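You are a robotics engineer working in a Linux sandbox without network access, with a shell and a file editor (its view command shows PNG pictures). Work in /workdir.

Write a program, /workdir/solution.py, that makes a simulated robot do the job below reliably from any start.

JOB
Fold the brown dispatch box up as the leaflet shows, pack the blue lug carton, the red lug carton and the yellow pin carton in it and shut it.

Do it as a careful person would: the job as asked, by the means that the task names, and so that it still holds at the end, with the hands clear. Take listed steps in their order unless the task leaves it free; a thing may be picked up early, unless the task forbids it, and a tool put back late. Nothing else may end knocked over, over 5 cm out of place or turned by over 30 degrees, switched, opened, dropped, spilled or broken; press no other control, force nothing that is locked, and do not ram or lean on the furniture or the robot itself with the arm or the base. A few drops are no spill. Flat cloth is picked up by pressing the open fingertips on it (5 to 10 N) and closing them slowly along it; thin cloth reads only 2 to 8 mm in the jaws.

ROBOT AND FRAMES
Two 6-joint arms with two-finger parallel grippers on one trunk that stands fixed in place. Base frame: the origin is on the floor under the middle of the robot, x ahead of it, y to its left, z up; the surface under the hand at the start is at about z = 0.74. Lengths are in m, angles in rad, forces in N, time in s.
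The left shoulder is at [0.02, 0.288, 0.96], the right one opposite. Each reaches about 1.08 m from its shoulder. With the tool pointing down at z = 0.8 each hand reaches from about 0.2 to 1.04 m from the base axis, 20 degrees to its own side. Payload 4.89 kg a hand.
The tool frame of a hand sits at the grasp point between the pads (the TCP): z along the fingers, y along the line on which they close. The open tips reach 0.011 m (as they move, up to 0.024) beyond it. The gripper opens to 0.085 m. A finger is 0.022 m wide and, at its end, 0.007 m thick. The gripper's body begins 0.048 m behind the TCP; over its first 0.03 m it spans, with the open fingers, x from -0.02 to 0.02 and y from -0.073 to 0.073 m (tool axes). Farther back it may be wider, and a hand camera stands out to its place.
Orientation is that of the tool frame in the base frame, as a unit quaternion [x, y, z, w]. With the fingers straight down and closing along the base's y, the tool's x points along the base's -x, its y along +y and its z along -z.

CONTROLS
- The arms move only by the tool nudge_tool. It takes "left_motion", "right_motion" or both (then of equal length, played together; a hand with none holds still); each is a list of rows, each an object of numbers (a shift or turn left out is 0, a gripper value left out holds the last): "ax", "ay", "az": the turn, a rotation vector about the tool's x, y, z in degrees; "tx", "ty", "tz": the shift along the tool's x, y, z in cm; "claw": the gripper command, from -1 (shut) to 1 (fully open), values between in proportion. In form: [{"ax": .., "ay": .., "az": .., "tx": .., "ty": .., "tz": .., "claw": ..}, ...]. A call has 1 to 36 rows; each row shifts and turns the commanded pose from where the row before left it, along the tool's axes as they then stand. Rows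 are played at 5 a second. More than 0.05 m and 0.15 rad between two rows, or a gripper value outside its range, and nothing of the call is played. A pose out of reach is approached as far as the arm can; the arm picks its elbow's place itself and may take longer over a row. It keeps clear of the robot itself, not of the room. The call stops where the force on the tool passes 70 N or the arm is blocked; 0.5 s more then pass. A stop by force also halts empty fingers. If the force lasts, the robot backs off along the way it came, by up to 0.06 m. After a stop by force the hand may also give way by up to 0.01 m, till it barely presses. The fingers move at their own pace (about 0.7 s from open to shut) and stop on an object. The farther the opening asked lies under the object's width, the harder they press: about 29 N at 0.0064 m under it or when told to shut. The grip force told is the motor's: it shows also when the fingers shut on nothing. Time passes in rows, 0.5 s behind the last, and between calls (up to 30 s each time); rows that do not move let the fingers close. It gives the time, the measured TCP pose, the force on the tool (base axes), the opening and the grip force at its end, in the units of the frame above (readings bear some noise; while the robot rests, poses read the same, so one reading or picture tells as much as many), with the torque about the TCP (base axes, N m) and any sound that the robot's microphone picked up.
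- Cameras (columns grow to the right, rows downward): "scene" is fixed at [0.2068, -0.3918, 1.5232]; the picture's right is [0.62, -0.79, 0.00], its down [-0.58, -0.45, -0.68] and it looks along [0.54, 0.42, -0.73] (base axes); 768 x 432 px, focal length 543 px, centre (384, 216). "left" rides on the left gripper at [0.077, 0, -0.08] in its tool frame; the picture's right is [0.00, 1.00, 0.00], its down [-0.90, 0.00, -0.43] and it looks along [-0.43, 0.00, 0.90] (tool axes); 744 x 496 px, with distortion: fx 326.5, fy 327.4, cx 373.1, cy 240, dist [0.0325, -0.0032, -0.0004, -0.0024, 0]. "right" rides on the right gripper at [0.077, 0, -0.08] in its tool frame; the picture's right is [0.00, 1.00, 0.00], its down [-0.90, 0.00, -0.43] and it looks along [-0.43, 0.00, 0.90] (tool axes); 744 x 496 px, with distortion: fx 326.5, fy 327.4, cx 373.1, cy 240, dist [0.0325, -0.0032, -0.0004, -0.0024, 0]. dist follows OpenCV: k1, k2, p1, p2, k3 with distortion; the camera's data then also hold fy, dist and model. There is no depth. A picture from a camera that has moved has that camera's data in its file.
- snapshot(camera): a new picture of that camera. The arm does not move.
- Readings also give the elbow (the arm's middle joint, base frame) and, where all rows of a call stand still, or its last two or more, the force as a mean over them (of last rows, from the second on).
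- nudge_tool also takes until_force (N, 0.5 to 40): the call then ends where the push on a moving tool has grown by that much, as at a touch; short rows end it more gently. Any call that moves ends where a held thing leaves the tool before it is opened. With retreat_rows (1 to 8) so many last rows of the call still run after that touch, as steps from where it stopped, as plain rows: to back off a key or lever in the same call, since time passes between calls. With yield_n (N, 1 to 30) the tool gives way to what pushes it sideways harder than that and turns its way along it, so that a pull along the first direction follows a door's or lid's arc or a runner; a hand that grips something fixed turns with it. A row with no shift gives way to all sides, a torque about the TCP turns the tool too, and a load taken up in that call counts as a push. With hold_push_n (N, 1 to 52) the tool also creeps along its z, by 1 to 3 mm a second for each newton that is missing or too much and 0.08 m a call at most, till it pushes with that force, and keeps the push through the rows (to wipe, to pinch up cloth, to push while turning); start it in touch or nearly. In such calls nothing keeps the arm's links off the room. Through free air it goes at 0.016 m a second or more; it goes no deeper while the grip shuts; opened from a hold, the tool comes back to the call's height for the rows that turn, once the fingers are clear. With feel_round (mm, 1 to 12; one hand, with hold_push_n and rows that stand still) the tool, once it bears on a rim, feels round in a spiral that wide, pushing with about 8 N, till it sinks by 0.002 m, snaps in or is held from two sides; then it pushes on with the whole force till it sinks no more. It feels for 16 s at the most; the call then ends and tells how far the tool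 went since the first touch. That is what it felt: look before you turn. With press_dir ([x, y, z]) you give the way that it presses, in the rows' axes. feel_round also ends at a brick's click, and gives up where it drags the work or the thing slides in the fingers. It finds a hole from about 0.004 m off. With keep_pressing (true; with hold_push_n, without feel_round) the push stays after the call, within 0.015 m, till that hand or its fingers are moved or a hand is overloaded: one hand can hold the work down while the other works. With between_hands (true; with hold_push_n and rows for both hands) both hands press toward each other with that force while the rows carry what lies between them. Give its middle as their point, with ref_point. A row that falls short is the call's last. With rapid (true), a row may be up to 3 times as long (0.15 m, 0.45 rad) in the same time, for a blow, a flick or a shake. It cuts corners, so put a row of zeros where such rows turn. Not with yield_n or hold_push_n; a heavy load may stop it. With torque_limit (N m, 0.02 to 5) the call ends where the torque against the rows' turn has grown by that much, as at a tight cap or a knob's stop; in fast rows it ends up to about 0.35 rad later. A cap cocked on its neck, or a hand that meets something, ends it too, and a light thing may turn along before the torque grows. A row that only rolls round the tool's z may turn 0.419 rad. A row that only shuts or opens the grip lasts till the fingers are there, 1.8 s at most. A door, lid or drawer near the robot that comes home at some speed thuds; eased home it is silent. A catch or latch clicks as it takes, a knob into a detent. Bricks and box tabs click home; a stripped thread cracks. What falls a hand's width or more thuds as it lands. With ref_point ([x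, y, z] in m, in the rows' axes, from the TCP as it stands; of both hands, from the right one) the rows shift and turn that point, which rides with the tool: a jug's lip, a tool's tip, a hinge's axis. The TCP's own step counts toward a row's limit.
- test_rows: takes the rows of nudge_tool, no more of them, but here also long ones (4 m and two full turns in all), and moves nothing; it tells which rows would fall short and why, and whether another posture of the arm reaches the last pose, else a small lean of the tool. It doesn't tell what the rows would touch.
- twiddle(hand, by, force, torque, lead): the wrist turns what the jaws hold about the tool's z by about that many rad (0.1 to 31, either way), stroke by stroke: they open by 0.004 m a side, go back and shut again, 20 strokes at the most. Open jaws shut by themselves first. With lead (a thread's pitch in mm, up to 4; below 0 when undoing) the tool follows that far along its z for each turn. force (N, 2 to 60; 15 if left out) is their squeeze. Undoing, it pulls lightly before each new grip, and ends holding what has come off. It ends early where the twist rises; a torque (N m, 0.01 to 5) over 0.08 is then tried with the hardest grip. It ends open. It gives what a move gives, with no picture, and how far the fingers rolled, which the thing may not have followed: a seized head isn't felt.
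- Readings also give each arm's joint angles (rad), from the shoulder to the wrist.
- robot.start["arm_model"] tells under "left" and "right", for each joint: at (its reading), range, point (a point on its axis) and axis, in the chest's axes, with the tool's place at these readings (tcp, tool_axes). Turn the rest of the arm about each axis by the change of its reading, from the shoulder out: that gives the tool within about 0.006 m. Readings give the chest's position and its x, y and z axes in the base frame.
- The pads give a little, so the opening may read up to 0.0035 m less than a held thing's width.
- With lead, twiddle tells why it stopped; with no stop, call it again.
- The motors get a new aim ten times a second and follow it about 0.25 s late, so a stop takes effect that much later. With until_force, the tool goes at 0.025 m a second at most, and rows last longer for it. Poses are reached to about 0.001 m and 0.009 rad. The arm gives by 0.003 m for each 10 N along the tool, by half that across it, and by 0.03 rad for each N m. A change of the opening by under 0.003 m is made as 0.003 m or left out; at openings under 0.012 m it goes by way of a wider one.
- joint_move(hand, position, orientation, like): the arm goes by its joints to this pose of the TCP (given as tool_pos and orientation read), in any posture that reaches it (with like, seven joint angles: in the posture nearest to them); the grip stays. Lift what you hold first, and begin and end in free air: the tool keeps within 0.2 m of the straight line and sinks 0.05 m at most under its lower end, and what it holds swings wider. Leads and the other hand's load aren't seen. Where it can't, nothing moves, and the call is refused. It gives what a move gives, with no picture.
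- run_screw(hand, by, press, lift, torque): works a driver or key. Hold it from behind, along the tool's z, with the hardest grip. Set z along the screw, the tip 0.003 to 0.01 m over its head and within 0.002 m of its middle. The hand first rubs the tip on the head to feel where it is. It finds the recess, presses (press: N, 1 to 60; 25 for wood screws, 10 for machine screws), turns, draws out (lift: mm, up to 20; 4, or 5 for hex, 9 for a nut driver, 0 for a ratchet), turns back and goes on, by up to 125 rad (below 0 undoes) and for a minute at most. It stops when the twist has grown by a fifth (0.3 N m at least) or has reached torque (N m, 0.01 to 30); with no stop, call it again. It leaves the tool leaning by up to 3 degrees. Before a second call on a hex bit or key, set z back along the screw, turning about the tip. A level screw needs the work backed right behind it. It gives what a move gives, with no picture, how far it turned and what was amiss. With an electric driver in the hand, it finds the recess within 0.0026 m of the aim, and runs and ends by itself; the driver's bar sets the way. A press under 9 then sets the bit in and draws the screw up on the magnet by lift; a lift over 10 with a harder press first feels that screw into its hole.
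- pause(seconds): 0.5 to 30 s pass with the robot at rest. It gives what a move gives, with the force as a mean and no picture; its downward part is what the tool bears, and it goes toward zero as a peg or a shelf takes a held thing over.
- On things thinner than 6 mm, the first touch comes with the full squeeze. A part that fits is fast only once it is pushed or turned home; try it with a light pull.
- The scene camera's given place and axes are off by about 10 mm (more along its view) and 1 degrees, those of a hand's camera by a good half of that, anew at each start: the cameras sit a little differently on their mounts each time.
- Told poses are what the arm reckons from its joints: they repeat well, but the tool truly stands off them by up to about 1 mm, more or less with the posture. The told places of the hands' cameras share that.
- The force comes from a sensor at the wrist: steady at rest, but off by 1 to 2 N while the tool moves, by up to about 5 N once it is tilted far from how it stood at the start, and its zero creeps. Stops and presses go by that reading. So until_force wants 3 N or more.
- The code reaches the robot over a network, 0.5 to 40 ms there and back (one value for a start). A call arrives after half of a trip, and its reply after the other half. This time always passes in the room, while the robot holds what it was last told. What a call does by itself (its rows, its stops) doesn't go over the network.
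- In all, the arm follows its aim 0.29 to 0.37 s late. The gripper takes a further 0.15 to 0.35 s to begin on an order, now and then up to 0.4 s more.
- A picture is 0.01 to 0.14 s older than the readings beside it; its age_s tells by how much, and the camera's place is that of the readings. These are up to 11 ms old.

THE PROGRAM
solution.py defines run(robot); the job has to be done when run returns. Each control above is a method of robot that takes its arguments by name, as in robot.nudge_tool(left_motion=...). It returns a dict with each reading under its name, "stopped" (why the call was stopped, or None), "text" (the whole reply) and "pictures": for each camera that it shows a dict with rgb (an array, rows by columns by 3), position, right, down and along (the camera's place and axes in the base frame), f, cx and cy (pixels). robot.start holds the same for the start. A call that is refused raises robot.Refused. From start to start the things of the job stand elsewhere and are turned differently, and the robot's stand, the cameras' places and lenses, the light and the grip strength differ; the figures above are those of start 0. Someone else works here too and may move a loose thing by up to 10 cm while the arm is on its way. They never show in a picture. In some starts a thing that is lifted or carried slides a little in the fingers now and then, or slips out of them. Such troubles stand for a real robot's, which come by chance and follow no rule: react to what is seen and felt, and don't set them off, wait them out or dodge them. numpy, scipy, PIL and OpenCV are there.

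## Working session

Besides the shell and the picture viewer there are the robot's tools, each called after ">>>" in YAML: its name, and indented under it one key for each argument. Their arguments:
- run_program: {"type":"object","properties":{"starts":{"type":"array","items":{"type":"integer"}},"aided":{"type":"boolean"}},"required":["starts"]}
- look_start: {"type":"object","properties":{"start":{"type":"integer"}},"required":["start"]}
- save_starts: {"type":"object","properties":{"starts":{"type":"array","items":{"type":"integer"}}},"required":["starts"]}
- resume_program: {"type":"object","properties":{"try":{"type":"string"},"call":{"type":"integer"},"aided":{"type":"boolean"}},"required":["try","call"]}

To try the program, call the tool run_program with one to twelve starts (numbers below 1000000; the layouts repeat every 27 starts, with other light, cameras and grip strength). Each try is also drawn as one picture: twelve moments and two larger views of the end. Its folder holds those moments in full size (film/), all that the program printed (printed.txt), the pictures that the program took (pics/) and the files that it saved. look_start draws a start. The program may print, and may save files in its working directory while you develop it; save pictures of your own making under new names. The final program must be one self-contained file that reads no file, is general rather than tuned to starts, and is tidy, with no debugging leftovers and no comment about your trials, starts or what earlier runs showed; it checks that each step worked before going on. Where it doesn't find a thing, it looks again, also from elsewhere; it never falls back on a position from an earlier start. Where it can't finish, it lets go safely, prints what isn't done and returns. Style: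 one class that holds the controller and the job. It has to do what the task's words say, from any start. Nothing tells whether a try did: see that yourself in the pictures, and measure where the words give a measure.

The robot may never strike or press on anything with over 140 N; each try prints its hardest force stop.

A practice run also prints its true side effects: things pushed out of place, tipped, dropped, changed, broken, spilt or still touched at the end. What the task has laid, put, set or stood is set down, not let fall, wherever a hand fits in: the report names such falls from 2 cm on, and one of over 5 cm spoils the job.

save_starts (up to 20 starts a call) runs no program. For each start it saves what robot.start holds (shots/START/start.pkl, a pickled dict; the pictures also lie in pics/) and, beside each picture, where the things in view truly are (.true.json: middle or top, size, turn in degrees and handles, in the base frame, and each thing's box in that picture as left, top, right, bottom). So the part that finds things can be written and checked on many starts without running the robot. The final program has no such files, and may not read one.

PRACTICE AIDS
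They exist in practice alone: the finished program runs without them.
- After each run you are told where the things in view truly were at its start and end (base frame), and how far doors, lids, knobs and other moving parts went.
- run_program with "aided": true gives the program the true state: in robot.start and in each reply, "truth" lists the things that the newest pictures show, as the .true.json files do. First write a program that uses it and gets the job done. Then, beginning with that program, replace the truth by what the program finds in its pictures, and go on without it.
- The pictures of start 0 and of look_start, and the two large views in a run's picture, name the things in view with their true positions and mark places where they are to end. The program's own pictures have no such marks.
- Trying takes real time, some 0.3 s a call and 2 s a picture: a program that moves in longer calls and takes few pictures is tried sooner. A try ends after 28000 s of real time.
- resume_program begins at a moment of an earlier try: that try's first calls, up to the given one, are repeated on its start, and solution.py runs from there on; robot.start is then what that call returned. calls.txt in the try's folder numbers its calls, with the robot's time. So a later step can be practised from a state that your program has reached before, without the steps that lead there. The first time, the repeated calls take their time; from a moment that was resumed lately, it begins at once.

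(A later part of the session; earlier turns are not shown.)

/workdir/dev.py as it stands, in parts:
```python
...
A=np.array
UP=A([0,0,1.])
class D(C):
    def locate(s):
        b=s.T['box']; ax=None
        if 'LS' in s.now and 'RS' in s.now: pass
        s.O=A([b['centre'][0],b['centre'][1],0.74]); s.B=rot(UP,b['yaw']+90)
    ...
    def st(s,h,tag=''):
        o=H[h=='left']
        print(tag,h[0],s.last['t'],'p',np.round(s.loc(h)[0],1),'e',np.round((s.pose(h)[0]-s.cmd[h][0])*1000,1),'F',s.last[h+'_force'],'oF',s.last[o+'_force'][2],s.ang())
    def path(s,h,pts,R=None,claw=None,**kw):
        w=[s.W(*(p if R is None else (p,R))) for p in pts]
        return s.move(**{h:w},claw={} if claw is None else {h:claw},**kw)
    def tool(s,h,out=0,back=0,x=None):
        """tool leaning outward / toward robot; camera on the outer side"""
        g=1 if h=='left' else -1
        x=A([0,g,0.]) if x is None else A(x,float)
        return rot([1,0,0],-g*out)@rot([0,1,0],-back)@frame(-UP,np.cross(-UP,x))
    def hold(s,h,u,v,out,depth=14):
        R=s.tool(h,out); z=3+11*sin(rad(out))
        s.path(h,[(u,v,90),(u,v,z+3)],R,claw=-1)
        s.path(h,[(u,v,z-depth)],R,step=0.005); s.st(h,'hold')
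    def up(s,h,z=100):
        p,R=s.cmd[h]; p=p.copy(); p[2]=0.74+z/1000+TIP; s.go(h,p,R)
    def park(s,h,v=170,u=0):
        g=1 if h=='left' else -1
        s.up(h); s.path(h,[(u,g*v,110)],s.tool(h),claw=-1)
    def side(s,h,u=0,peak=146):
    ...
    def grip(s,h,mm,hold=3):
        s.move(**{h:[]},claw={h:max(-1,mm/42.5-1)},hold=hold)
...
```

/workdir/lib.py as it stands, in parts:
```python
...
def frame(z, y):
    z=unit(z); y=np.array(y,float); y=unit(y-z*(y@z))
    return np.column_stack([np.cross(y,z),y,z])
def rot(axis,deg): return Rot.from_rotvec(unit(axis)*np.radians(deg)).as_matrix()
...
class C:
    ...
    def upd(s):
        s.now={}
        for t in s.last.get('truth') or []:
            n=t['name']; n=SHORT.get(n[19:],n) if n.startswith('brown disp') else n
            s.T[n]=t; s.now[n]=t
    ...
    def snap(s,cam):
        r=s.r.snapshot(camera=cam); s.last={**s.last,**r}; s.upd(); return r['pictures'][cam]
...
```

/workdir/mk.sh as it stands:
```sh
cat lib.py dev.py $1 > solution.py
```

View /workdir/runs/013_start3/film.png

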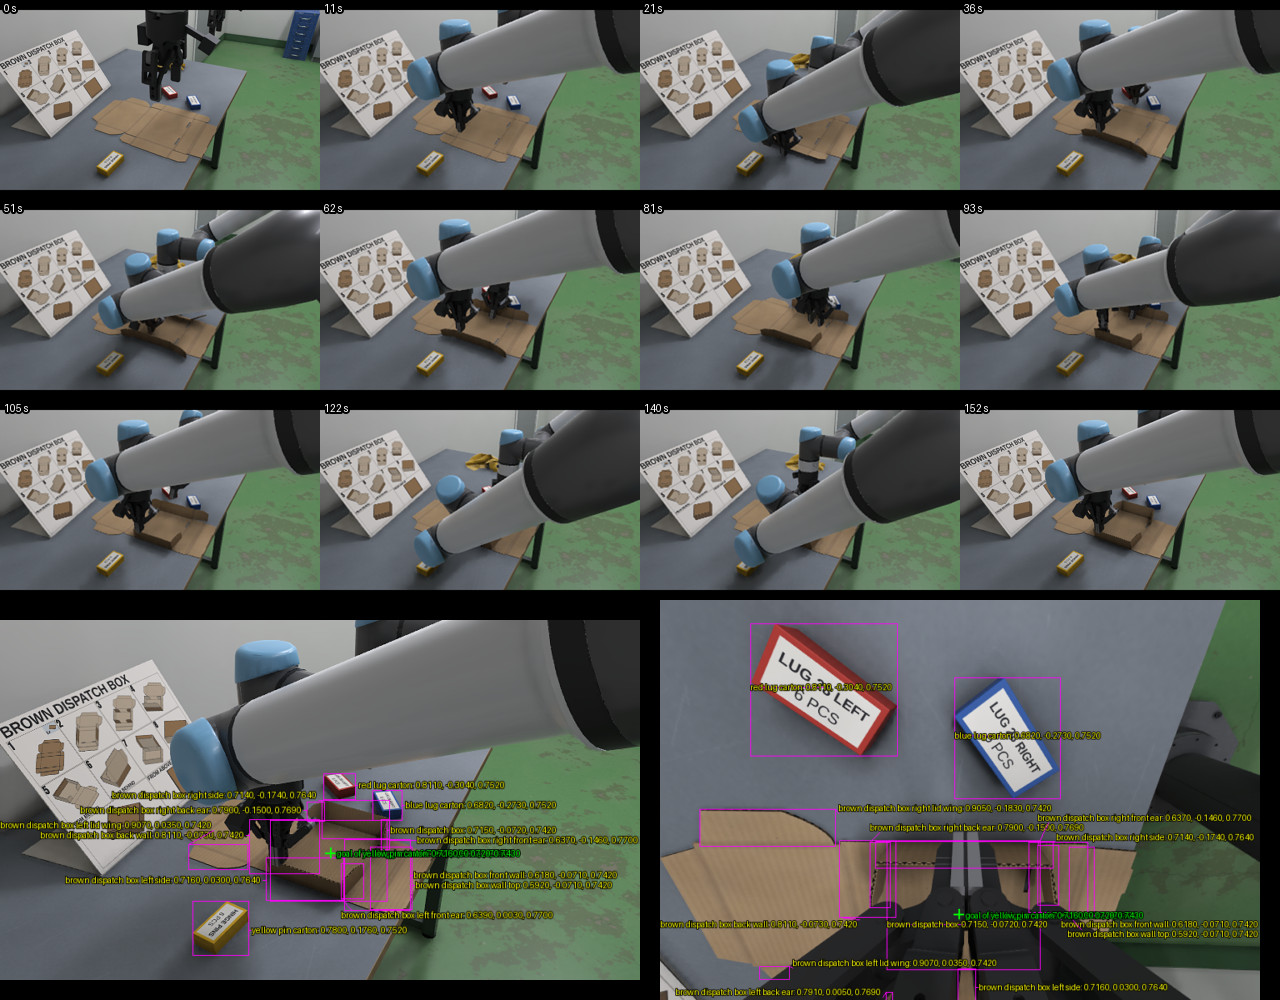

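```bash
cd /workdir; cat >> dev.py <<'E'
    def shift(s,h,dx,dy=0,yaw=0,sig=78):
        g=1 if h=='left' else -1
        er=A([0,g*cos(rad(sig)),sin(rad(sig))]); R=frame(-er,[0,1,0])
        P=lambda r:(A([0,g*96.5,1.5])+r*er,R)
        s.path(h,[P(100),P(22)],claw=30/42.5-1); s.grip(h,0); s.st(h,'pinch %.4f'%s.last[h+'_opening'])
        s.O=s.O+A([dx,dy,0])/1000; s.B=s.B@rot(UP,yaw)
        s.path(h,[P(22)],step=0.01); s.grip(h,30); s.path(h,[P(100)]); s.st(h,'moved')
    def ext(s,w): return 11+np.sqrt(57**2-(w/2-6.5)**2)-44.2
    def F(s,u,z,w,tilt=0,v=0,h='right'):
        """pose with the far finger's inner tip edge at (u,z)"""
        R=s.tool(h,back=tilt); y=R[:,1]*np.sign(R[0,1])
        return (A([u,v,z])-y*w/2+R[:,2]*(23.5-s.ext(w)),R)
E
cat > e7.py <<'E'
def run(robot):
    c=D(robot); c.snap('left'); c.locate()
    c.shift('left',-32); c.park('left'); c.snap('left'); c.locate()
    c.hold('left',45,45,35,12)
    h='right'; w=55; v=-5
    F=lambda u,z,t=0,w=55:c.F(u,z,w,t,v)
    c.path(h,[F(-200,80),F(-195,-22,45),F(-168,-22,45)],claw=w/42.5-1); c.st(h,'under')
    c.path(h,[F(-166,-5,45),F(-160,15,45)],step=0.01); c.st(h,'lift'); c.snap('scene')
    for a,t in ((30,40),(45,30),(60,20),(75,10),(88,0)):
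        c.path(h,[F(-74-80*cos(rad(a))-9*sin(rad(a)),80*sin(rad(a))-5*cos(rad(a)),t)],step=0.01); c.st(h,a)
    c.snap('right')
    for u,z in ((-72,81),(-62,79),(-52,74),(-44,66),(-39,56),(-36,46),(-36,38),(-37,30)):
        c.path(h,[F(u,z)],step=0.005); c.st(h,(u,z))
    c.snap('right'); c.snap('left')
    for w,z in ((44,28),(36,24),(28,20),(20,16),(14,14),(8,14)):
        c.path(h,[F(-75.5+w,z,0,w)],step=0.003,claw=w/42.5-1,hold=2); c.st(h,(w,z,c.last[h+'_opening'],c.last[h+'_grip_force']))
    c.snap('right')
    c.grip(h,30); c.up(h); c.st(h,'end'); c.snap('right'); c.snap('scene')
E
sh mk.sh e7.py
```

```text
(no output)
```

>>> resume_program:
  try: "013_start3"
  call: 74
  aided: true

```text
start 3: the program ran to its end; ended at 211 s after 41 calls; force stops 0; side effects: dispatch is still touched; dispatch inner is still touched; dispatch left back ear is still touched; picture: runs/015_start3/film.png
truly, at the start (base frame, m): brown dispatch box middle [0.712, -0.073, 0.741], turned -90.0 degrees; blue lug carton middle [0.682, -0.273, 0.752], turned 37.0 degrees; brown dispatch box inside top [0.713, -0.073, 0.743], turned -90.0 degrees; red lug carton middle [0.811, -0.304, 0.752], turned 52.0 degrees; yellow pin carton middle [0.78, 0.176, 0.752], turned -3.0 degrees; brown dispatch box right front ear middle [0.613, -0.193, 0.741], turned to -0.0 degrees (shut 90.0, open 0.0); brown dispatch box right side middle [0.713, -0.193, 0.741], turned to 0.0 degrees (shut 90.0, open 0.0); brown dispatch box left front ear middle [0.612, 0.045, 0.741], turned to -0.0 degrees (shut 90.0, open 0.0); brown dispatch box right back ear middle [0.809, -0.192, 0.741], turned to 0.0 degrees (shut 90.0, open 0.0); brown dispatch box left side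 middle [0.711, 0.046, 0.741], turned to 0.0 degrees (shut 90.0, open 0.0); brown dispatch box front wall middle [0.615, -0.074, 0.741], turned to -0.0 degrees (shut 90.0, open 0.0); brown dispatch box wall top middle [0.589, -0.074, 0.741], turned to -0.0 degrees (shut 90.0, open 0.0); brown dispatch box inner wall middle [0.564, -0.075, 0.741], turned to -0.0 degrees (shut 90.0, open 0.0); brown dispatch box left back ear middle [0.807, 0.046, 0.741], turned to 0.0 degrees (shut 90.0, open 0.0); brown dispatch box right lid wing middle [0.904, -0.181, 0.741], turned to 0.0 degrees (shut 90.0, open 0.0); brown dispatch box back wall middle [0.808, -0.073, 0.741], turned to -0.0 degrees (shut 90.0, open 0.0)
truly, at the end (base frame, m): brown dispatch box middle [0.685, -0.072, 0.741], turned -90.0 degrees; brown dispatch box inside top [0.686, -0.072, 0.743], turned -90.0 degrees; red lug carton middle [0.811, -0.304, 0.752], turned 52.0 degrees; yellow pin carton middle [0.78, 0.176, 0.752], turned -3.0 degrees; brown dispatch box inner wall middle [0.593, -0.072, 0.809], turned to 1.5 degrees (shut 90.0, open 0.0); brown dispatch box left back ear middle [0.769, 0.01, 0.769], turned to 58.4 degrees (shut 90.0, open 0.0); brown dispatch box left side middle [0.685, 0.031, 0.763], turned to 73.8 degrees (shut 90.0, open 0.0); brown dispatch box wall top middle [0.588, -0.072, 0.784], turned to 40.7 degrees (shut 90.0, open 0.0); brown dispatch box back wall middle [0.781, -0.072, 0.742], turned to 0.0 degrees (shut 90.0, open 0.0); brown dispatch box front wall middle [0.599, -0.072, 0.761], turned to 59.5 degrees (shut 90.0, open 0.0); brown dispatch box right front ear middle [0.608, -0.147, 0.771], turned to 78.8 degrees (shut 90.0, open 0.0); brown dispatch box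 left front ear middle [0.608, 0.004, 0.771], turned to 78.6 degrees (shut 90.0, open 0.0); brown dispatch box right back ear middle [0.76, -0.151, 0.77], turned to 78.2 degrees (shut 90.0, open 0.0); brown dispatch box right side middle [0.684, -0.175, 0.763], turned to 74.2 degrees (shut 90.0, open 0.0); brown dispatch box left lid wing middle [0.876, 0.037, 0.742], turned to 0.0 degrees (shut 90.0, open 0.0); brown dispatch box lid middle [0.873, -0.072, 0.742], turned to -0.0 degrees (shut 90.0, open 0.0)
truly, parts that move: brown dispatch box right front ear turns from 90 (shut) to 0 (open) degrees: -0 at the start, -0 to 131 on the way, 78.8 at the end; brown dispatch box right side turns from 90 (shut) to 0 (open) degrees: 0 at the start, 0 to 76.4 on the way, 74.2 at the end; brown dispatch box left front ear turns from 90 (shut) to 0 (open) degrees: -0 at the start, -0 to 127.1 on the way, 78.6 at the end; brown dispatch box right back ear turns from 90 (shut) to 0 (open) degrees: 0 at the start, 0 to 78.3 on the way, 78.2 at the end; brown dispatch box left side turns from 90 (shut) to 0 (open) degrees: 0 at the start, 0 to 77.9 on the way, 73.8 at the end; brown dispatch box front wall turns from 90 (shut) to 0 (open) degrees: -0 at the start, -0 to 100.1 on the way, 59.5 at the end; brown dispatch box wall top turns from 90 (shut) to 0 (open) degrees: -0 at the start, -0 to 70.9 on the way, 40.7 at the end; brown dispatch box inner wall turns from 90 (shut) to 0 (open) degrees: -0 at the start, -0 to 13.1 on the way, 1.5 at the end
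```

```bash
cd /workdir; ./lg 230; ./pv 3 0.6 -8
```

```text
/workdir/runs/015_start3
pinch 0.0029 l 158.2 p [ -0.6 100.6  22.4] e [-0.5 -0.5 -0.6] F [0.7, -0.2, -0.2] oF 1.3 LBE=78 LFE=78 LS=78 RBE=78 RFE=78 RS=76 box[0.715, -0.072, 0.742] -90.0 0
moved l 162.7 p [  0.3 117.3  98.7] e [ 0.3  0.  -0.6] F [0.3, 0.1, -0.9] oF 0.9 LBE=78 LFE=78 LS=76 RBE=78 RFE=78 RS=76 box[0.683, -0.072, 0.742] -90.0 0
hold l 170.6 p [44.8 45.1  8.7] e [-0.2  0.2 11.3] F [-6.3, 2.2, 24.5] oF 0.9 LBE=56 LFE=78 LS=76 RBE=78 RFE=78 RS=76 box[0.683, -0.072, 0.741] -90.0 0
under r 175.1 p [-185.5   -5.8  -43.2] e [-0.6 -0.7  1. ] F [1.7, 1.1, -0.1] oF 24.3 LBE=56 LFE=78 LS=76 RBE=78 RFE=78 box[0.684, -0.072, 0.741] -90.0 0
lift r 176.7 p [-177.6   -5.1   -6.6] e [-0.7 -0.1  0.6] F [-0.2, 1.9, -0.9] oF 23.7 FW=15 IW=7 LBE=56 LFE=78 LS=76 RBE=78 RFE=78 WT=8 box[0.684, -0.072, 0.741] -90.0 0
30 r 178.0 p [-167.    -4.9   15.7] e [-0.5  0.1  0.5] F [-1.2, 0.6, -1.1] oF 23.9 FW=29 IW=8 LBE=56 LFE=78 LS=76 RBE=78 RFE=78 RS=76 WT=10 box[0.684, -0.072, 0.741] -90.0 0
45 r 179.2 p [-159.6   -5.1   35.9] e [-0.6 -0.1 -0.1] F [0.9, 1.6, -0.6] oF 24.1 FW=43 IW=8 LBE=56 LFE=78 LS=76 RBE=78 RFE=78 RS=76 WT=8 box[0.684, -0.072, 0.741] -90.0 0
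60 r 180.4 p [-146.9   -4.8   53.6] e [-0.5  0.3 -0.3] F [-0.2, -0.3, -1.4] oF 24.2 FW=57 IW=7 LBE=56 LFE=79 LS=76 RBE=78 RFE=79 RS=76 WT=8 box[0.684, -0.072, 0.741] -90.0 0
75 r 181.7 p [-129.9   -4.9   67.7] e [-0.1  0.3  0.1] F [-0.6, 0.6, -1.6] oF 24.1 FW=72 IW=7 LBE=57 LFE=84 LS=75 RBE=78 RFE=83 RS=74 WT=8 box[0.684, -0.072, 0.741] -90.0 0
88 r 182.9 p [-114.4   -4.9   76.5] e [-1.   0.1  0.4] F [-1.4, 0.1, 0.0] oF 24.0 FW=84 IW=6 LBE=57 LFE=88 LS=75 RBE=78 RFE=88 RS=73 WT=7 box[0.684, -0.072, 0.741] -90.0 0
(-72, 81) r 184.2 p [-100.2   -5.    77.9] e [-0.6  0.   0.6] F [-1.6, 0.4, 0.5] oF 24.2 FW=92 IW=7 LBE=57 LFE=97 LS=75 RBE=78 RFE=96 RS=73 WT=8 box[0.684, -0.072, 0.741] -90.0 0
(-62, 79) r 185.4 p [-90.3  -4.9  76. ] e [-0.8  0.   0.7] F [-2.6, 0.7, 2.9] oF 23.9 FW=95 IW=9 LBE=57 LFE=109 LS=74 RBE=78 RFE=107 RS=73 WT=11 box[0.684, -0.072, 0.741] -90.0 0
(-52, 74) r 186.6 p [-79.7  -4.8  72.5] e [-0.3  0.2  2.2] F [-2.7, -0.5, 4.5] oF 23.7 FW=96 IW=12 LBE=57 LFE=114 LS=73 RBE=78 RFE=112 RS=72 WT=15 box[0.684, -0.072, 0.741] -90.0 0
(-44, 66) r 187.8 p [-71.9  -4.8  64.4] e [-0.5  0.2  2.1] F [-1.3, 0.0, 5.6] oF 23.9 FW=97 IW=13 LBE=58 LFE=117 LS=72 RBE=78 RFE=115 RS=71 WT=22 box[0.684, -0.072, 0.741] -90.0 0
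(-39, 56) r 189.1 p [-66.1  -4.8  54.8] e [0.3 0.2 2.5] F [0.4, -0.2, 5.8] oF 23.9 FW=97 IW=13 LBE=58 LFE=117 LS=72 RBE=78 RFE=114 RS=70 WT=31 box[0.685, -0.072, 0.741] -90.0 0
(-36, 46) r 190.9 p [-62.8  -5.1  44.9] e [0.6 0.  2.6] F [0.4, 0.7, 6.1] oF 23.4 FW=97 IW=12 LBE=58 LFE=115 LS=71 RBE=78 RFE=115 RS=70 WT=39 box[0.685, -0.072, 0.741] -90.0 0
(-36, 38) r 191.9 p [-62.9  -5.3  37.7] e [ 0.5 -0.2  3.4] F [-0.3, -0.1, 6.6] oF 23.5 FW=97 IW=10 LBE=58 LFE=114 LS=71 RBE=78 RFE=114 RS=71 WT=40 box[0.685, -0.072, 0.741] -90.0 0
(-37, 30) r 193.0 p [-63.7  -5.2  30.3] e [ 0.6 -0.1  4. ] F [1.9, 0.9, 8.3] oF 23.6 FW=97 IW=12 LBE=58 LFE=116 LS=72 RBE=78 RFE=116 RS=72 WT=43 box[0.685, -0.072, 0.741] -90.0 0
(44, 28, 0.0484, 0.9) r 194.9 p [-53.4  -5.   28.8] e [-0.   0.   2.6] F [-1.2, 0.6, 5.6] oF 23.4 FW=100 IW=10 LBE=58 LFE=127 LS=69 RBE=78 RFE=131 RS=70 WT=46 box[0.685, -0.072, 0.741] -90.0 0
(36, 24, 0.0425, 10.1) r 196.9 p [-56.6  -5.3  28.2] e [ 0.9 -0.2  5.1] F [-0.5, -0.3, 10.3] oF 23.5 FW=95 IW=11 LBE=58 LFE=122 LS=70 RBE=78 RFE=121 RS=71 WT=51 box[0.685, -0.072, 0.741] -90.0 0
(28, 20, 0.0409, 13.8) r 198.4 p [-60.3  -5.6  28.1] e [ 1.2 -0.5  8.3] F [-1.6, -1.4, 18.9] oF 23.0 FW=90 IW=12 LBE=58 LFE=116 LS=70 RBE=78 RFE=115 RS=71 WT=56 box[0.685, -0.072, 0.741] -90.0 0
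(20, 16, 0.0416, 16.2) r 199.8 p [-62.2  -5.2  26.6] e [ 3.  -0.2 10.4] F [2.2, -0.9, 21.2] oF 23.0 FW=86 IW=12 LBE=58 LFE=113 LS=71 RBE=78 RFE=112 RS=72 WT=61 box[0.685, -0.072, 0.741] -90.0 0
(14, 14, 0.0419, 17.0) r 201.2 p [-66.   -5.3  25.2] e [ 2.2 -0.3 10.9] F [1.0, -2.0, 22.4] oF 22.5 FW=81 IW=13 LBE=58 LFE=109 LS=73 RBE=78 RFE=109 RS=73 WT=67 box[0.685, -0.072, 0.741] -90.0 0
(8, 14, 0.0419, 16.5) r 202.7 p [-68.6  -5.1  24.6] e [ 2.6 -0.1 10.4] F [0.7, -1.9, 21.7] oF 23.1 FW=78 IW=13 LBE=58 LFE=107 LS=74 RBE=78 RFE=106 RS=74 WT=71 box[0.685, -0.072, 0.741] -90.0 0
  >> ['stopped in row 3 (right hand): the held thing left the tool; the commanded pose is now the measured one']
end r 211.1 p [-72.1  -4.6  85.6] e [0. 0. 0.] F [0.6, 0.1, 0.9] oF 1.6 FW=60 IW=2 LBE=58 LFE=79 LS=74 RFE=79 RS=74 WT=41 box[0.685, -0.072, 0.741] -90.0 0
```

View /workdir/v/a.png

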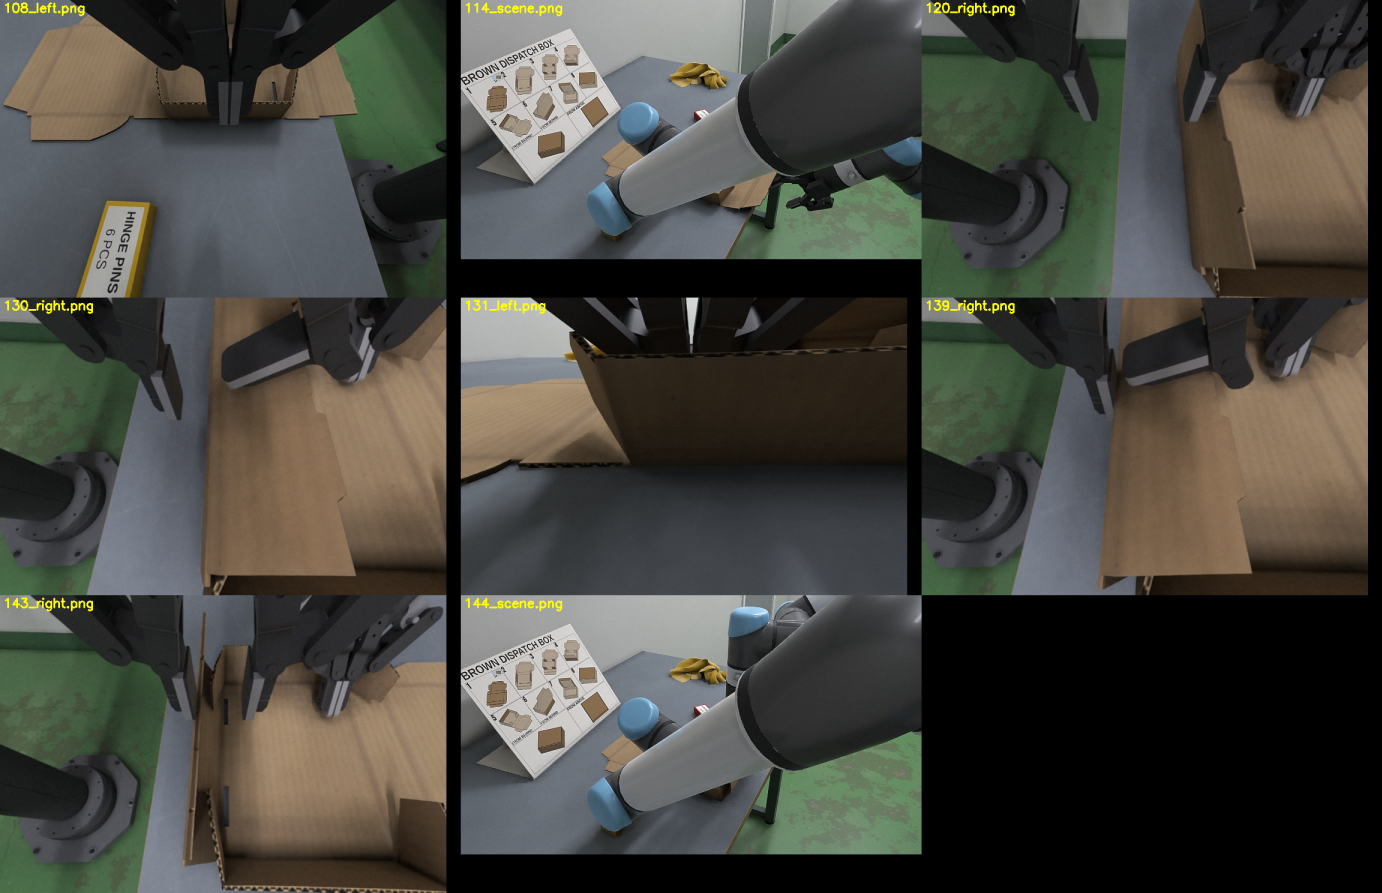

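```bash
cd /workdir; for r in 009 010 011 012 013; do echo == $r; grep -hE "peak|rest|LS=1[3-9]" runs/${r}_start3/log.txt | cut -c1-190 | head -12; done
```

```text
== 009
20 l 20.6 p [713.4  77.8 750.5] e [ 1.4  4.  -3.9] F [0.8, 8.8, -3.1] oF [-4.5, -5.8, 23.4] LS=14 box[0.712, -0.073, 0.741] -90.0 0
== 010
free l 24.9 p [712.   84.7 741.4] e [0.  0.6 0.4] F [-0.1, -0.5, 0.1] oF [-6.6, -8.3, 34.6] LS=16 box[0.712, -0.073, 0.741] -89.0 0
140 l 77.1 p [711.5  10.  767.2] e [-0.4  2.4  1.4] F [-0.8, 6.7, 2.4] oF [-2.4, -4.5, 33.0] LBE=-5 LFE=-5 LS=137 box[0.713, -0.072, 0.741] -89.0 0
== 011
150 l 118.9 p [713.5   8.3 764.1] e [0.4 2.6 3.3] F [-0.4, 9.5, 6.4] oF [-1.5, -3.6, 33.4] LBE=-16 LFE=-16 LS=142 box[0.713, -0.071, 0.741] -89.0 0
160 l 127.2 p [713.2   6.4 761.3] e [0.2 3.6 6.1] F [-3.6, 11.7, 13.3] oF [-0.3, -3.2, 34.2] LBE=-31 LFE=-31 LS=148 box[0.713, -0.071, 0.741] -89.0 0
170 l 136.0 p [713.2   2.8 755.1] e [0.1 2.  5.9] F [-3.3, 8.1, 12.2] oF [-0.2, -3.4, 33.5] LBE=-71 LFE=-71 LS=159 box[0.713, -0.071, 0.741] -89.0 0
180 l 145.3 p [713.5   3.  753.5] e [ 0.4  3.  10.5] F [-6.4, 11.3, 22.3] oF [0.5, -2.8, 33.4] LBE=-79 LFE=-79 LS=161 box[0.714, -0.071, 0.741] -89.0 0
== 012
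free l 21.4 p [  0.7 158.3   0.9] e [ 0.7  0.8 -0.1] F [-0.5, 0.0, -0.3] oF 35.9 LS=15 box[0.712, -0.074, 0.741] -90.0 0
peak l 25.7 p [ 0.8 81.4 25.3] e [0.8 2.9 2.4] F [-1.6, 6.3, 5.5] oF 35.6 LBE=-8 LFE=-8 LS=139 box[0.712, -0.074, 0.741] -90.0 0
rest l 29.1 p [  0.6 136.2  89.4] e [ 0.6  1.2 -0.6] F [0.0, -0.4, -0.7] oF 35.6 LBE=-1 LFE=-1 LS=71 box[0.712, -0.074, 0.741] -90.0 0
peak r 49.8 p [ 35.4 -80.7  25.1] e [ 0.3 -2.   2.2] F [-1.0, -9.1, 4.9] oF 29.6 LBE=-1 LFE=-1 LS=71 RBE=-11 RFE=-11 RS=140 box[0.713, -0.073, 0.741] -90.0 0
rest r 53.2 p [  35.1 -134.6   89.5] e [ 0.   0.4 -0.5] F [0.8, 0.5, 0.7] oF 29.3 LBE=-1 LFE=-1 LS=71 RBE=-1 RFE=-1 RS=72 box[0.714, -0.073, 0.741] -90.0 0
ear peak l 69.2 p [-43.7  77.3  19.8] e [ 0.   2.  -0.2] F [-0.6, -1.4, 0.3] oF 19.5 LBE=-1 LFE=158 LS=63 RBE=-1 RFE=-1 RS=72 box[0.714, -0.073, 0.741] -90.0 0
ear rest l 71.3 p [-99.1  81.3  78.7] e [-0.1  2.1 -1.3] F [-0.1, -0.2, -0.9] oF 18.7 LBE=-1 LFE=84 LS=63 RBE=-1 RFE=-1 RS=72 box[0.714, -0.073, 0.741] -90.0 0
ear peak l 77.7 p [43.7 77.2 19.1] e [-0.2  1.9 -0.9] F [0.1, -0.6, -0.5] oF 19.2 LBE=-1 LFE=83 LS=54 RBE=-1 RFE=-1 RS=72 box[0.714, -0.073, 0.741] -89.0 0
ear rest l 79.8 p [99.7 80.9 79. ] e [ 0.5  1.7 -1. ] F [0.0, 0.1, -1.2] oF 18.5 LBE=-1 LFE=83 LS=54 RBE=-1 RFE=-1 RS=72 box[0.714, -0.073, 0.741] -89.0 0
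ear peak r 94.8 p [-44.7 -75.9  20. ] e [-0.8 -0.6  0. ] F [0.2, 1.5, 1.4] oF 18.1 LBE=-1 LFE=83 LS=54 RBE=-1 RFE=152 RS=65 box[0.714, -0.073, 0.741] -89.0 0
ear rest r 97.6 p [-99.8 -79.7  79.6] e [-0.7 -0.5 -0.4] F [1.3, -0.5, 0.2] oF 18.0 LBE=-1 LFE=83 LS=54 RBE=-1 RFE=78 RS=65 box[0.714, -0.073, 0.741] -89.0 0
ear peak r 104.1 p [ 43.4 -75.3  19.3] e [-0.4  0.  -0.7] F [0.2, -0.1, 0.9] oF 17.7 LBE=-1 LFE=83 LS=54 RBE=-1 RFE=78 RS=53 box[0.714, -0.073, 0.741] -90.0 0
== 013
free l 21.4 p [  0.7 158.3   0.9] e [ 0.7  0.8 -0.1] F [-0.5, 0.0, -0.3] oF 35.9 LS=15 box[0.712, -0.074, 0.741] -90.0 0
peak l 26.1 p [ 1.  77.8 20.8] e [0.9 4.  6.7] F [-4.6, 10.8, 13.8] oF 34.9 LBE=-30 LFE=-30 LS=148 box[0.712, -0.074, 0.741] -90.0 0
rest l 29.7 p [  0.3 136.   89.6] e [ 0.3  1.  -0.4] F [0.1, -0.1, -1.1] oF 36.1 LBE=-12 LFE=-12 LS=76 box[0.712, -0.074, 0.741] -90.0 0
peak r 50.8 p [ 35.2 -77.   20.7] e [ 0.2 -3.1  6.6] F [-4.7, -11.8, 15.2] oF 31.1 LBE=-12 LFE=-12 LS=76 RBE=-32 RFE=-32 RS=148 box[0.714, -0.072, 0.741] -90.0 0
rest r 54.2 p [  34.6 -134.8   89.8] e [-0.4  0.2 -0.2] F [0.5, 0.2, -0.4] oF 31.0 LBE=-12 LFE=-12 LS=76 RBE=-14 RFE=-14 RS=76 box[0.714, -0.072, 0.741] -90.0 0
ear peak l 74.2 p [-40.   81.   23.1] e [-0.1  0.8  0.1] F [-1.6, -3.6, 1.4] oF 19.9 LBE=-12 LFE=150 LS=84 RBE=-14 RFE=-14 RS=76 box[0.714, -0.072, 0.741] -90.0 0
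ear rest l 81.2 p [-73.1  71.3  93.4] e [ 0.3  2.7 -0.9] F [0.3, 0.2, -1.3] oF 19.6 LBE=-12 LFE=78 LS=76 RBE=-14 RFE=-14 RS=76 box[0.715, -0.071, 0.741] -90.0 0
ear peak l 93.3 p [38.5 81.3 22.7] e [-1.1  1.2 -0.3] F [-4.4, -7.0, 1.6] oF 19.2 LBE=151 LFE=78 LS=84 RBE=-14 RFE=-14 RS=76 box[0.715, -0.071, 0.741] -90.0 0
ear rest l 100.3 p [73.7 72.1 93.1] e [ 0.1  3.7 -1.2] F [0.0, 0.2, -1.1] oF 19.0 LBE=78 LFE=78 LS=76 RBE=-14 RFE=-14 RS=76 box[0.715, -0.071, 0.741] -90.0 0
ear peak r 121.8 p [-37.9 -80.   23.1] e [ 1.9 -0.   0.1] F [6.2, 7.0, 2.9] oF 19.0 LBE=78 LFE=78 LS=76 RBE=-14 RFE=150 RS=83 box[0.714, -0.072, 0.741] -91.0 0
ear rest r 128.6 p [-74.2 -69.9  93.5] e [-0.7 -1.4 -0.8] F [0.0, 0.4, -0.2] oF 18.6 LBE=78 LFE=78 LS=76 RBE=-14 RFE=78 RS=76 box[0.714, -0.072, 0.741] -91.0 0
ear peak r 139.9 p [ 38.6 -81.7  21.9] e [-1.2 -1.5 -1.1] F [-3.5, 1.0, 2.0] oF 18.6 LBE=78 LFE=78 LS=76 RBE=151 RFE=78 RS=85 box[0.714, -0.072, 0.741] -90.0 0
```

```bash
cd /workdir; cat > e8.py <<'E'
def run(robot):
    c=D(robot); c.locate()
    c.park('right'); c.park('left'); c.snap('left')
    c.side('left',peak=140); h='left'; g=1; R=c.tool(h); u=0
    def P(th,r=36):
        t=rad(th)
        return (u,g*(96.5+r*cos(t)+1.5*sin(t)+11),1.5+r*sin(t)-1.5*cos(t))
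    c.path(h,[(u,135,30)],R)
    def cyc(peak,dwell=0,tag=''):
        c.path(h,[P(a) for a in list(range(90,peak,10))+[peak]],R,step=0.008,hold=2); c.st(h,'peak')
        if dwell: c.last=robot.pause(seconds=dwell); c.upd(); c.st(h,'dwelt')
        c.path(h,[A(P(a))+[0,g*4,2] for a in (130,110,90,70)]+[(u,g*135,30)],R,step=0.012,hold=2); c.st(h,'rest')
    cyc(140); cyc(140); cyc(140); cyc(140,10); cyc(140,30)
    c.last=robot.pause(seconds=30); c.upd(); c.st(h,'later')
    cyc(160); c.snap('right'); c.snap('left'); cyc(160); cyc(160,10)
    c.path(h,[P(a) for a in (90,110,130,150,160,170)],R,step=0.008,hold=2); c.st(h,'peak'); c.snap('right'); c.snap('left'); c.snap('scene')
    c.path(h,[A(P(a))+[0,g*4,2] for a in (130,110,90,70)]+[(u,g*135,30)],R,step=0.012,hold=2); c.st(h,'rest')
E
sh mk.sh e8.py
```

```text
(no output)
```

>>> run_program:
  starts: [3]
  aided: true

```text
start 3: the program ran to its end; ended at 164 s after 41 calls; force stops 0; side effects: dispatch is still touched; picture: runs/016_start3/film.png
truly, at the start (base frame, m): brown dispatch box middle [0.712, -0.073, 0.741], turned -90.0 degrees; blue lug carton middle [0.682, -0.273, 0.752], turned 37.0 degrees; brown dispatch box inside top [0.713, -0.073, 0.743], turned -90.0 degrees; red lug carton middle [0.811, -0.304, 0.752], turned 52.0 degrees; yellow pin carton middle [0.78, 0.176, 0.752], turned -3.0 degrees; brown dispatch box right front ear middle [0.613, -0.193, 0.741], turned to -0.0 degrees (shut 90.0, open 0.0); brown dispatch box right side middle [0.713, -0.193, 0.741], turned to 0.0 degrees (shut 90.0, open 0.0); brown dispatch box left front ear middle [0.612, 0.045, 0.741], turned to -0.0 degrees (shut 90.0, open 0.0); brown dispatch box right back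 ear middle [0.809, -0.192, 0.741], turned to 0.0 degrees (shut 90.0, open 0.0); brown dispatch box left side middle [0.711, 0.046, 0.741], turned to 0.0 degrees (shut 90.0, open 0.0); brown dispatch box front wall middle [0.615, -0.074, 0.741], turned to -0.0 degrees (shut 90.0, open 0.0); brown dispatch box wall top middle [0.589, -0.074, 0.741], turned to -0.0 degrees (shut 90.0, open 0.0); brown dispatch box inner wall middle [0.564, -0.075, 0.741], turned to -0.0 degrees (shut 90.0, open 0.0); brown dispatch box left back ear middle [0.807, 0.046, 0.741], turned to 0.0 degrees (shut 90.0, open 0.0); brown dispatch box right lid wing middle [0.904, -0.181, 0.741], turned to 0.0 degrees (shut 90.0, open 0.0); brown dispatch box back wall middle [0.808, -0.073, 0.741], turned to -0.0 degrees (shut 90.0, open 0.0)
truly, at the end (base frame, m): brown dispatch box middle [0.714, -0.074, 0.741], turned -90.0 degrees; blue lug carton middle [0.682, -0.273, 0.752], turned 37.0 degrees; brown dispatch box inside top [0.716, -0.074, 0.743], turned -90.0 degrees; yellow pin carton middle [0.78, 0.176, 0.752], turned -3.0 degrees; brown dispatch box left side middle [0.714, 0.021, 0.764], turned to 92.2 degrees (shut 90.0, open 0.0); brown dispatch box right side middle [0.715, -0.193, 0.741], turned to 0.0 degrees (shut 90.0, open 0.0); brown dispatch box left back ear middle [0.806, 0.036, 0.764], turned to -33.2 degrees (shut 90.0, open 0.0); brown dispatch box left front ear middle [0.619, 0.037, 0.765], turned to -33.2 degrees (shut 90.0, open 0.0); brown dispatch box front wall middle [0.618, -0.075, 0.742], turned to 0.0 degrees (shut 90.0, open 0.0); brown dispatch box back wall middle [0.811, -0.074, 0.741], turned to 0.0 degrees (shut 90.0, open 0.0); brown dispatch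 box right back ear middle [0.811, -0.193, 0.742], turned to 0.0 degrees (shut 90.0, open 0.0); brown dispatch box right front ear middle [0.616, -0.194, 0.742], turned to -0.0 degrees (shut 90.0, open 0.0); brown dispatch box wall top middle [0.592, -0.075, 0.742], turned to -0.0 degrees (shut 90.0, open 0.0); brown dispatch box inner wall middle [0.566, -0.075, 0.742], turned to -0.0 degrees (shut 90.0, open 0.0); brown dispatch box lid middle [0.903, -0.073, 0.742], turned to -0.0 degrees (shut 90.0, open 0.0); brown dispatch box left lid wing middle [0.905, 0.036, 0.742], turned to -0.0 degrees (shut 90.0, open 0.0)
truly, parts that move: brown dispatch box right front ear turns from 90 (shut) to 0 (open) degrees: -0 at the start, -0 to -0 on the way, -0 at the end; brown dispatch box right side turns from 90 (shut) to 0 (open) degrees: 0 at the start, 0 to 0 on the way, 0 at the end; brown dispatch box left front ear turns from 90 (shut) to 0 (open) degrees: -0 at the start, -71.4 to -0 on the way, -33.2 at the end; brown dispatch box right back ear turns from 90 (shut) to 0 (open) degrees: 0 at the start, 0 to 0 on the way, 0 at the end; brown dispatch box left side turns from 90 (shut) to 0 (open) degrees: 0 at the start, 0 to 158.9 on the way, 92.2 at the end; brown dispatch box front wall turns from 90 (shut) to 0 (open) degrees: -0 at the start, -0 to -0 on the way, 0 at the end; brown dispatch box wall top turns from 90 (shut) to 0 (open) degrees: -0 at the start, -0 to -0 on the way, -0 at the end; brown dispatch box inner wall turns from 90 (shut) to 0 (open) degrees: -0 at the start, -0 to -0 on the way, -0 at the end
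```

```bash
cd /workdir; ./lg 150; ./pv 3 0.6 -3
```

```text
/workdir/runs/016_start3
hold r 16.1 p [ -0.1 -39.5   4.8] e [-0.2  0.6 16. ] F [-10.1, -2.2, 36.0] oF -0.1  box[0.712, -0.073, 0.741] -90.0 0
pre l 18.1 p [  0.3 151.5   0.2] e [0.3 7.6 1.2] F [-2.5, 16.4, 3.9] oF 35.6  box[0.712, -0.073, 0.741] -90.0 0
45 l 19.6 p [  0.5 140.8  29.9] e [0.5 7.4 4.4] F [-3.5, 18.2, 8.4] oF 35.1 LS=41 box[0.712, -0.074, 0.741] -90.0 0
free l 21.7 p [  0.3 158.5   0.9] e [ 0.3  1.  -0.1] F [-0.2, -0.1, 0.3] oF 36.4 LS=16 box[0.712, -0.074, 0.741] -90.0 0
peak l 25.7 p [ 0.7 83.2 26.5] e [0.7 2.2 0.7] F [0.2, 5.0, 2.1] oF 35.9 LBE=-1 LFE=-1 LS=135 box[0.712, -0.074, 0.741] -90.0 0
rest l 28.9 p [  0.1 135.9  89.8] e [ 0.1  0.9 -0.2] F [-0.1, -0.3, -0.8] oF 35.5 LBE=-1 LFE=-1 LS=69 box[0.712, -0.074, 0.741] -90.0 0
peak l 32.8 p [ 0.6 82.4 27.1] e [0.6 1.5 1.3] F [0.3, 4.0, 3.1] oF 35.5 LBE=-2 LFE=-2 LS=135 box[0.713, -0.074, 0.741] -90.0 0
rest l 35.4 p [  0.5 136.3  29.5] e [ 0.5  1.3 -0.5] F [0.5, -0.3, -0.4] oF 35.3 LBE=-1 LFE=-1 LS=73 box[0.713, -0.074, 0.741] -90.0 0
peak l 38.3 p [ 0.8 82.6 27.2] e [0.7 1.7 1.4] F [1.4, 3.1, 3.1] oF 35.5 LBE=-2 LFE=-2 LS=135 box[0.713, -0.074, 0.741] -90.0 0
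rest l 40.9 p [  0.3 136.   30. ] e [0.3 1.  0. ] F [-0.2, -0.3, 0.1] oF 35.2 LBE=-1 LFE=-1 LS=75 box[0.713, -0.074, 0.741] -90.0 0
peak l 43.7 p [ 0.8 82.5 26.9] e [0.8 1.5 1.1] F [-0.9, 3.5, 3.4] oF 35.2 LBE=-2 LFE=-2 LS=136 box[0.713, -0.074, 0.741] -90.0 0
rest l 46.4 p [  0.4 136.2  30. ] e [0.4 1.2 0. ] F [0.0, -0.5, -0.2] oF 35.5 LBE=-1 LFE=-1 LS=77 box[0.713, -0.074, 0.741] -90.0 0
peak l 49.2 p [ 0.7 82.4 27.2] e [0.7 1.5 1.4] F [0.0, 3.5, 3.1] oF 35.0 LBE=-2 LFE=-2 LS=135 box[0.713, -0.074, 0.741] -90.0 0
dwelt l 59.7 p [ 0.9 82.3 27.2] e [0.9 1.4 1.4] F [0.9, 3.1, 2.9] oF 35.2 LBE=-2 LFE=-2 LS=135 box[0.713, -0.074, 0.741] -90.0 0
rest l 62.4 p [  0.8 135.7  30. ] e [0.8 0.7 0. ] F [0.1, -0.3, -0.2] oF 35.0 LBE=-1 LFE=-1 LS=80 box[0.713, -0.074, 0.741] -90.0 0
peak l 65.2 p [ 0.2 82.1 27.2] e [0.2 1.2 1.4] F [0.1, 3.2, 3.6] oF 34.8 LBE=-2 LFE=-2 LS=136 box[0.713, -0.074, 0.741] -90.0 0
dwelt l 95.7 p [ 0.5 81.9 27.2] e [0.5 1.  1.4] F [0.6, 2.3, 2.9] oF 34.6 LBE=-3 LFE=-3 LS=136 box[0.714, -0.074, 0.741] -90.0 0
rest l 98.3 p [  0.4 135.6  30.1] e [0.4 0.6 0.1] F [-0.2, -0.4, -0.5] oF 34.5 LBE=-1 LFE=-1 LS=81 box[0.714, -0.074, 0.741] -90.0 0
later l 128.9 p [  0.4 135.6  30.1] e [0.4 0.6 0.1] F [-0.2, -0.4, -0.4] oF 34.4 LBE=-1 LFE=-1 LS=81 box[0.714, -0.074, 0.741] -90.0 0
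peak l 132.1 p [ 0.9 77.4 21.7] e [0.9 3.1 6.5] F [-4.4, 8.8, 13.5] oF 33.9 LBE=-26 LFE=-26 LS=147 box[0.714, -0.074, 0.741] -90.0 0
rest l 134.9 p [  0.6 135.3  30.5] e [0.6 0.3 0.5] F [-0.1, -0.7, 0.1] oF 34.4 LBE=-10 LFE=-10 LS=83 box[0.714, -0.074, 0.741] -90.0 0
peak l 138.3 p [ 0.8 77.2 21. ] e [0.8 2.9 5.8] F [-4.5, 8.7, 12.4] oF 33.8 LBE=-30 LFE=-31 LS=148 box[0.714, -0.074, 0.741] -90.0 0
rest l 141.1 p [  0.7 135.9  30.7] e [0.7 0.9 0.7] F [0.1, -0.5, -1.0] oF 34.2 LBE=-12 LFE=-12 LS=85 box[0.714, -0.074, 0.741] -90.0 0
peak l 144.3 p [ 0.7 76.8 20.9] e [0.7 2.5 5.7] F [-4.1, 7.7, 12.1] oF 33.9 LBE=-32 LFE=-32 LS=148 box[0.714, -0.074, 0.741] -90.0 0
dwelt l 154.9 p [ 0.9 75.3 18.9] e [0.9 1.1 3.7] F [-1.9, 3.5, 7.5] oF 33.6 LBE=-51 LFE=-51 LS=152 box[0.714, -0.074, 0.741] -90.0 0
rest l 157.7 p [  0.1 135.5  30.3] e [0.1 0.5 0.3] F [-0.4, -0.6, -0.6] oF 34.0 LBE=-27 LFE=-27 LS=91 box[0.714, -0.074, 0.741] -90.0 0
peak l 161.1 p [ 1.  73.9 15. ] e [0.9 1.6 5.8] F [-2.8, 5.0, 10.8] oF 33.5 LBE=-70 LFE=-70 LS=159 box[0.714, -0.074, 0.741] -90.0 0
rest l 164.3 p [  0.9 135.5  30.3] e [0.9 0.5 0.3] F [-0.1, -0.2, -1.0] oF 34.2 LBE=-33 LFE=-33 LS=92 box[0.714, -0.074, 0.741] -90.0 0
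```

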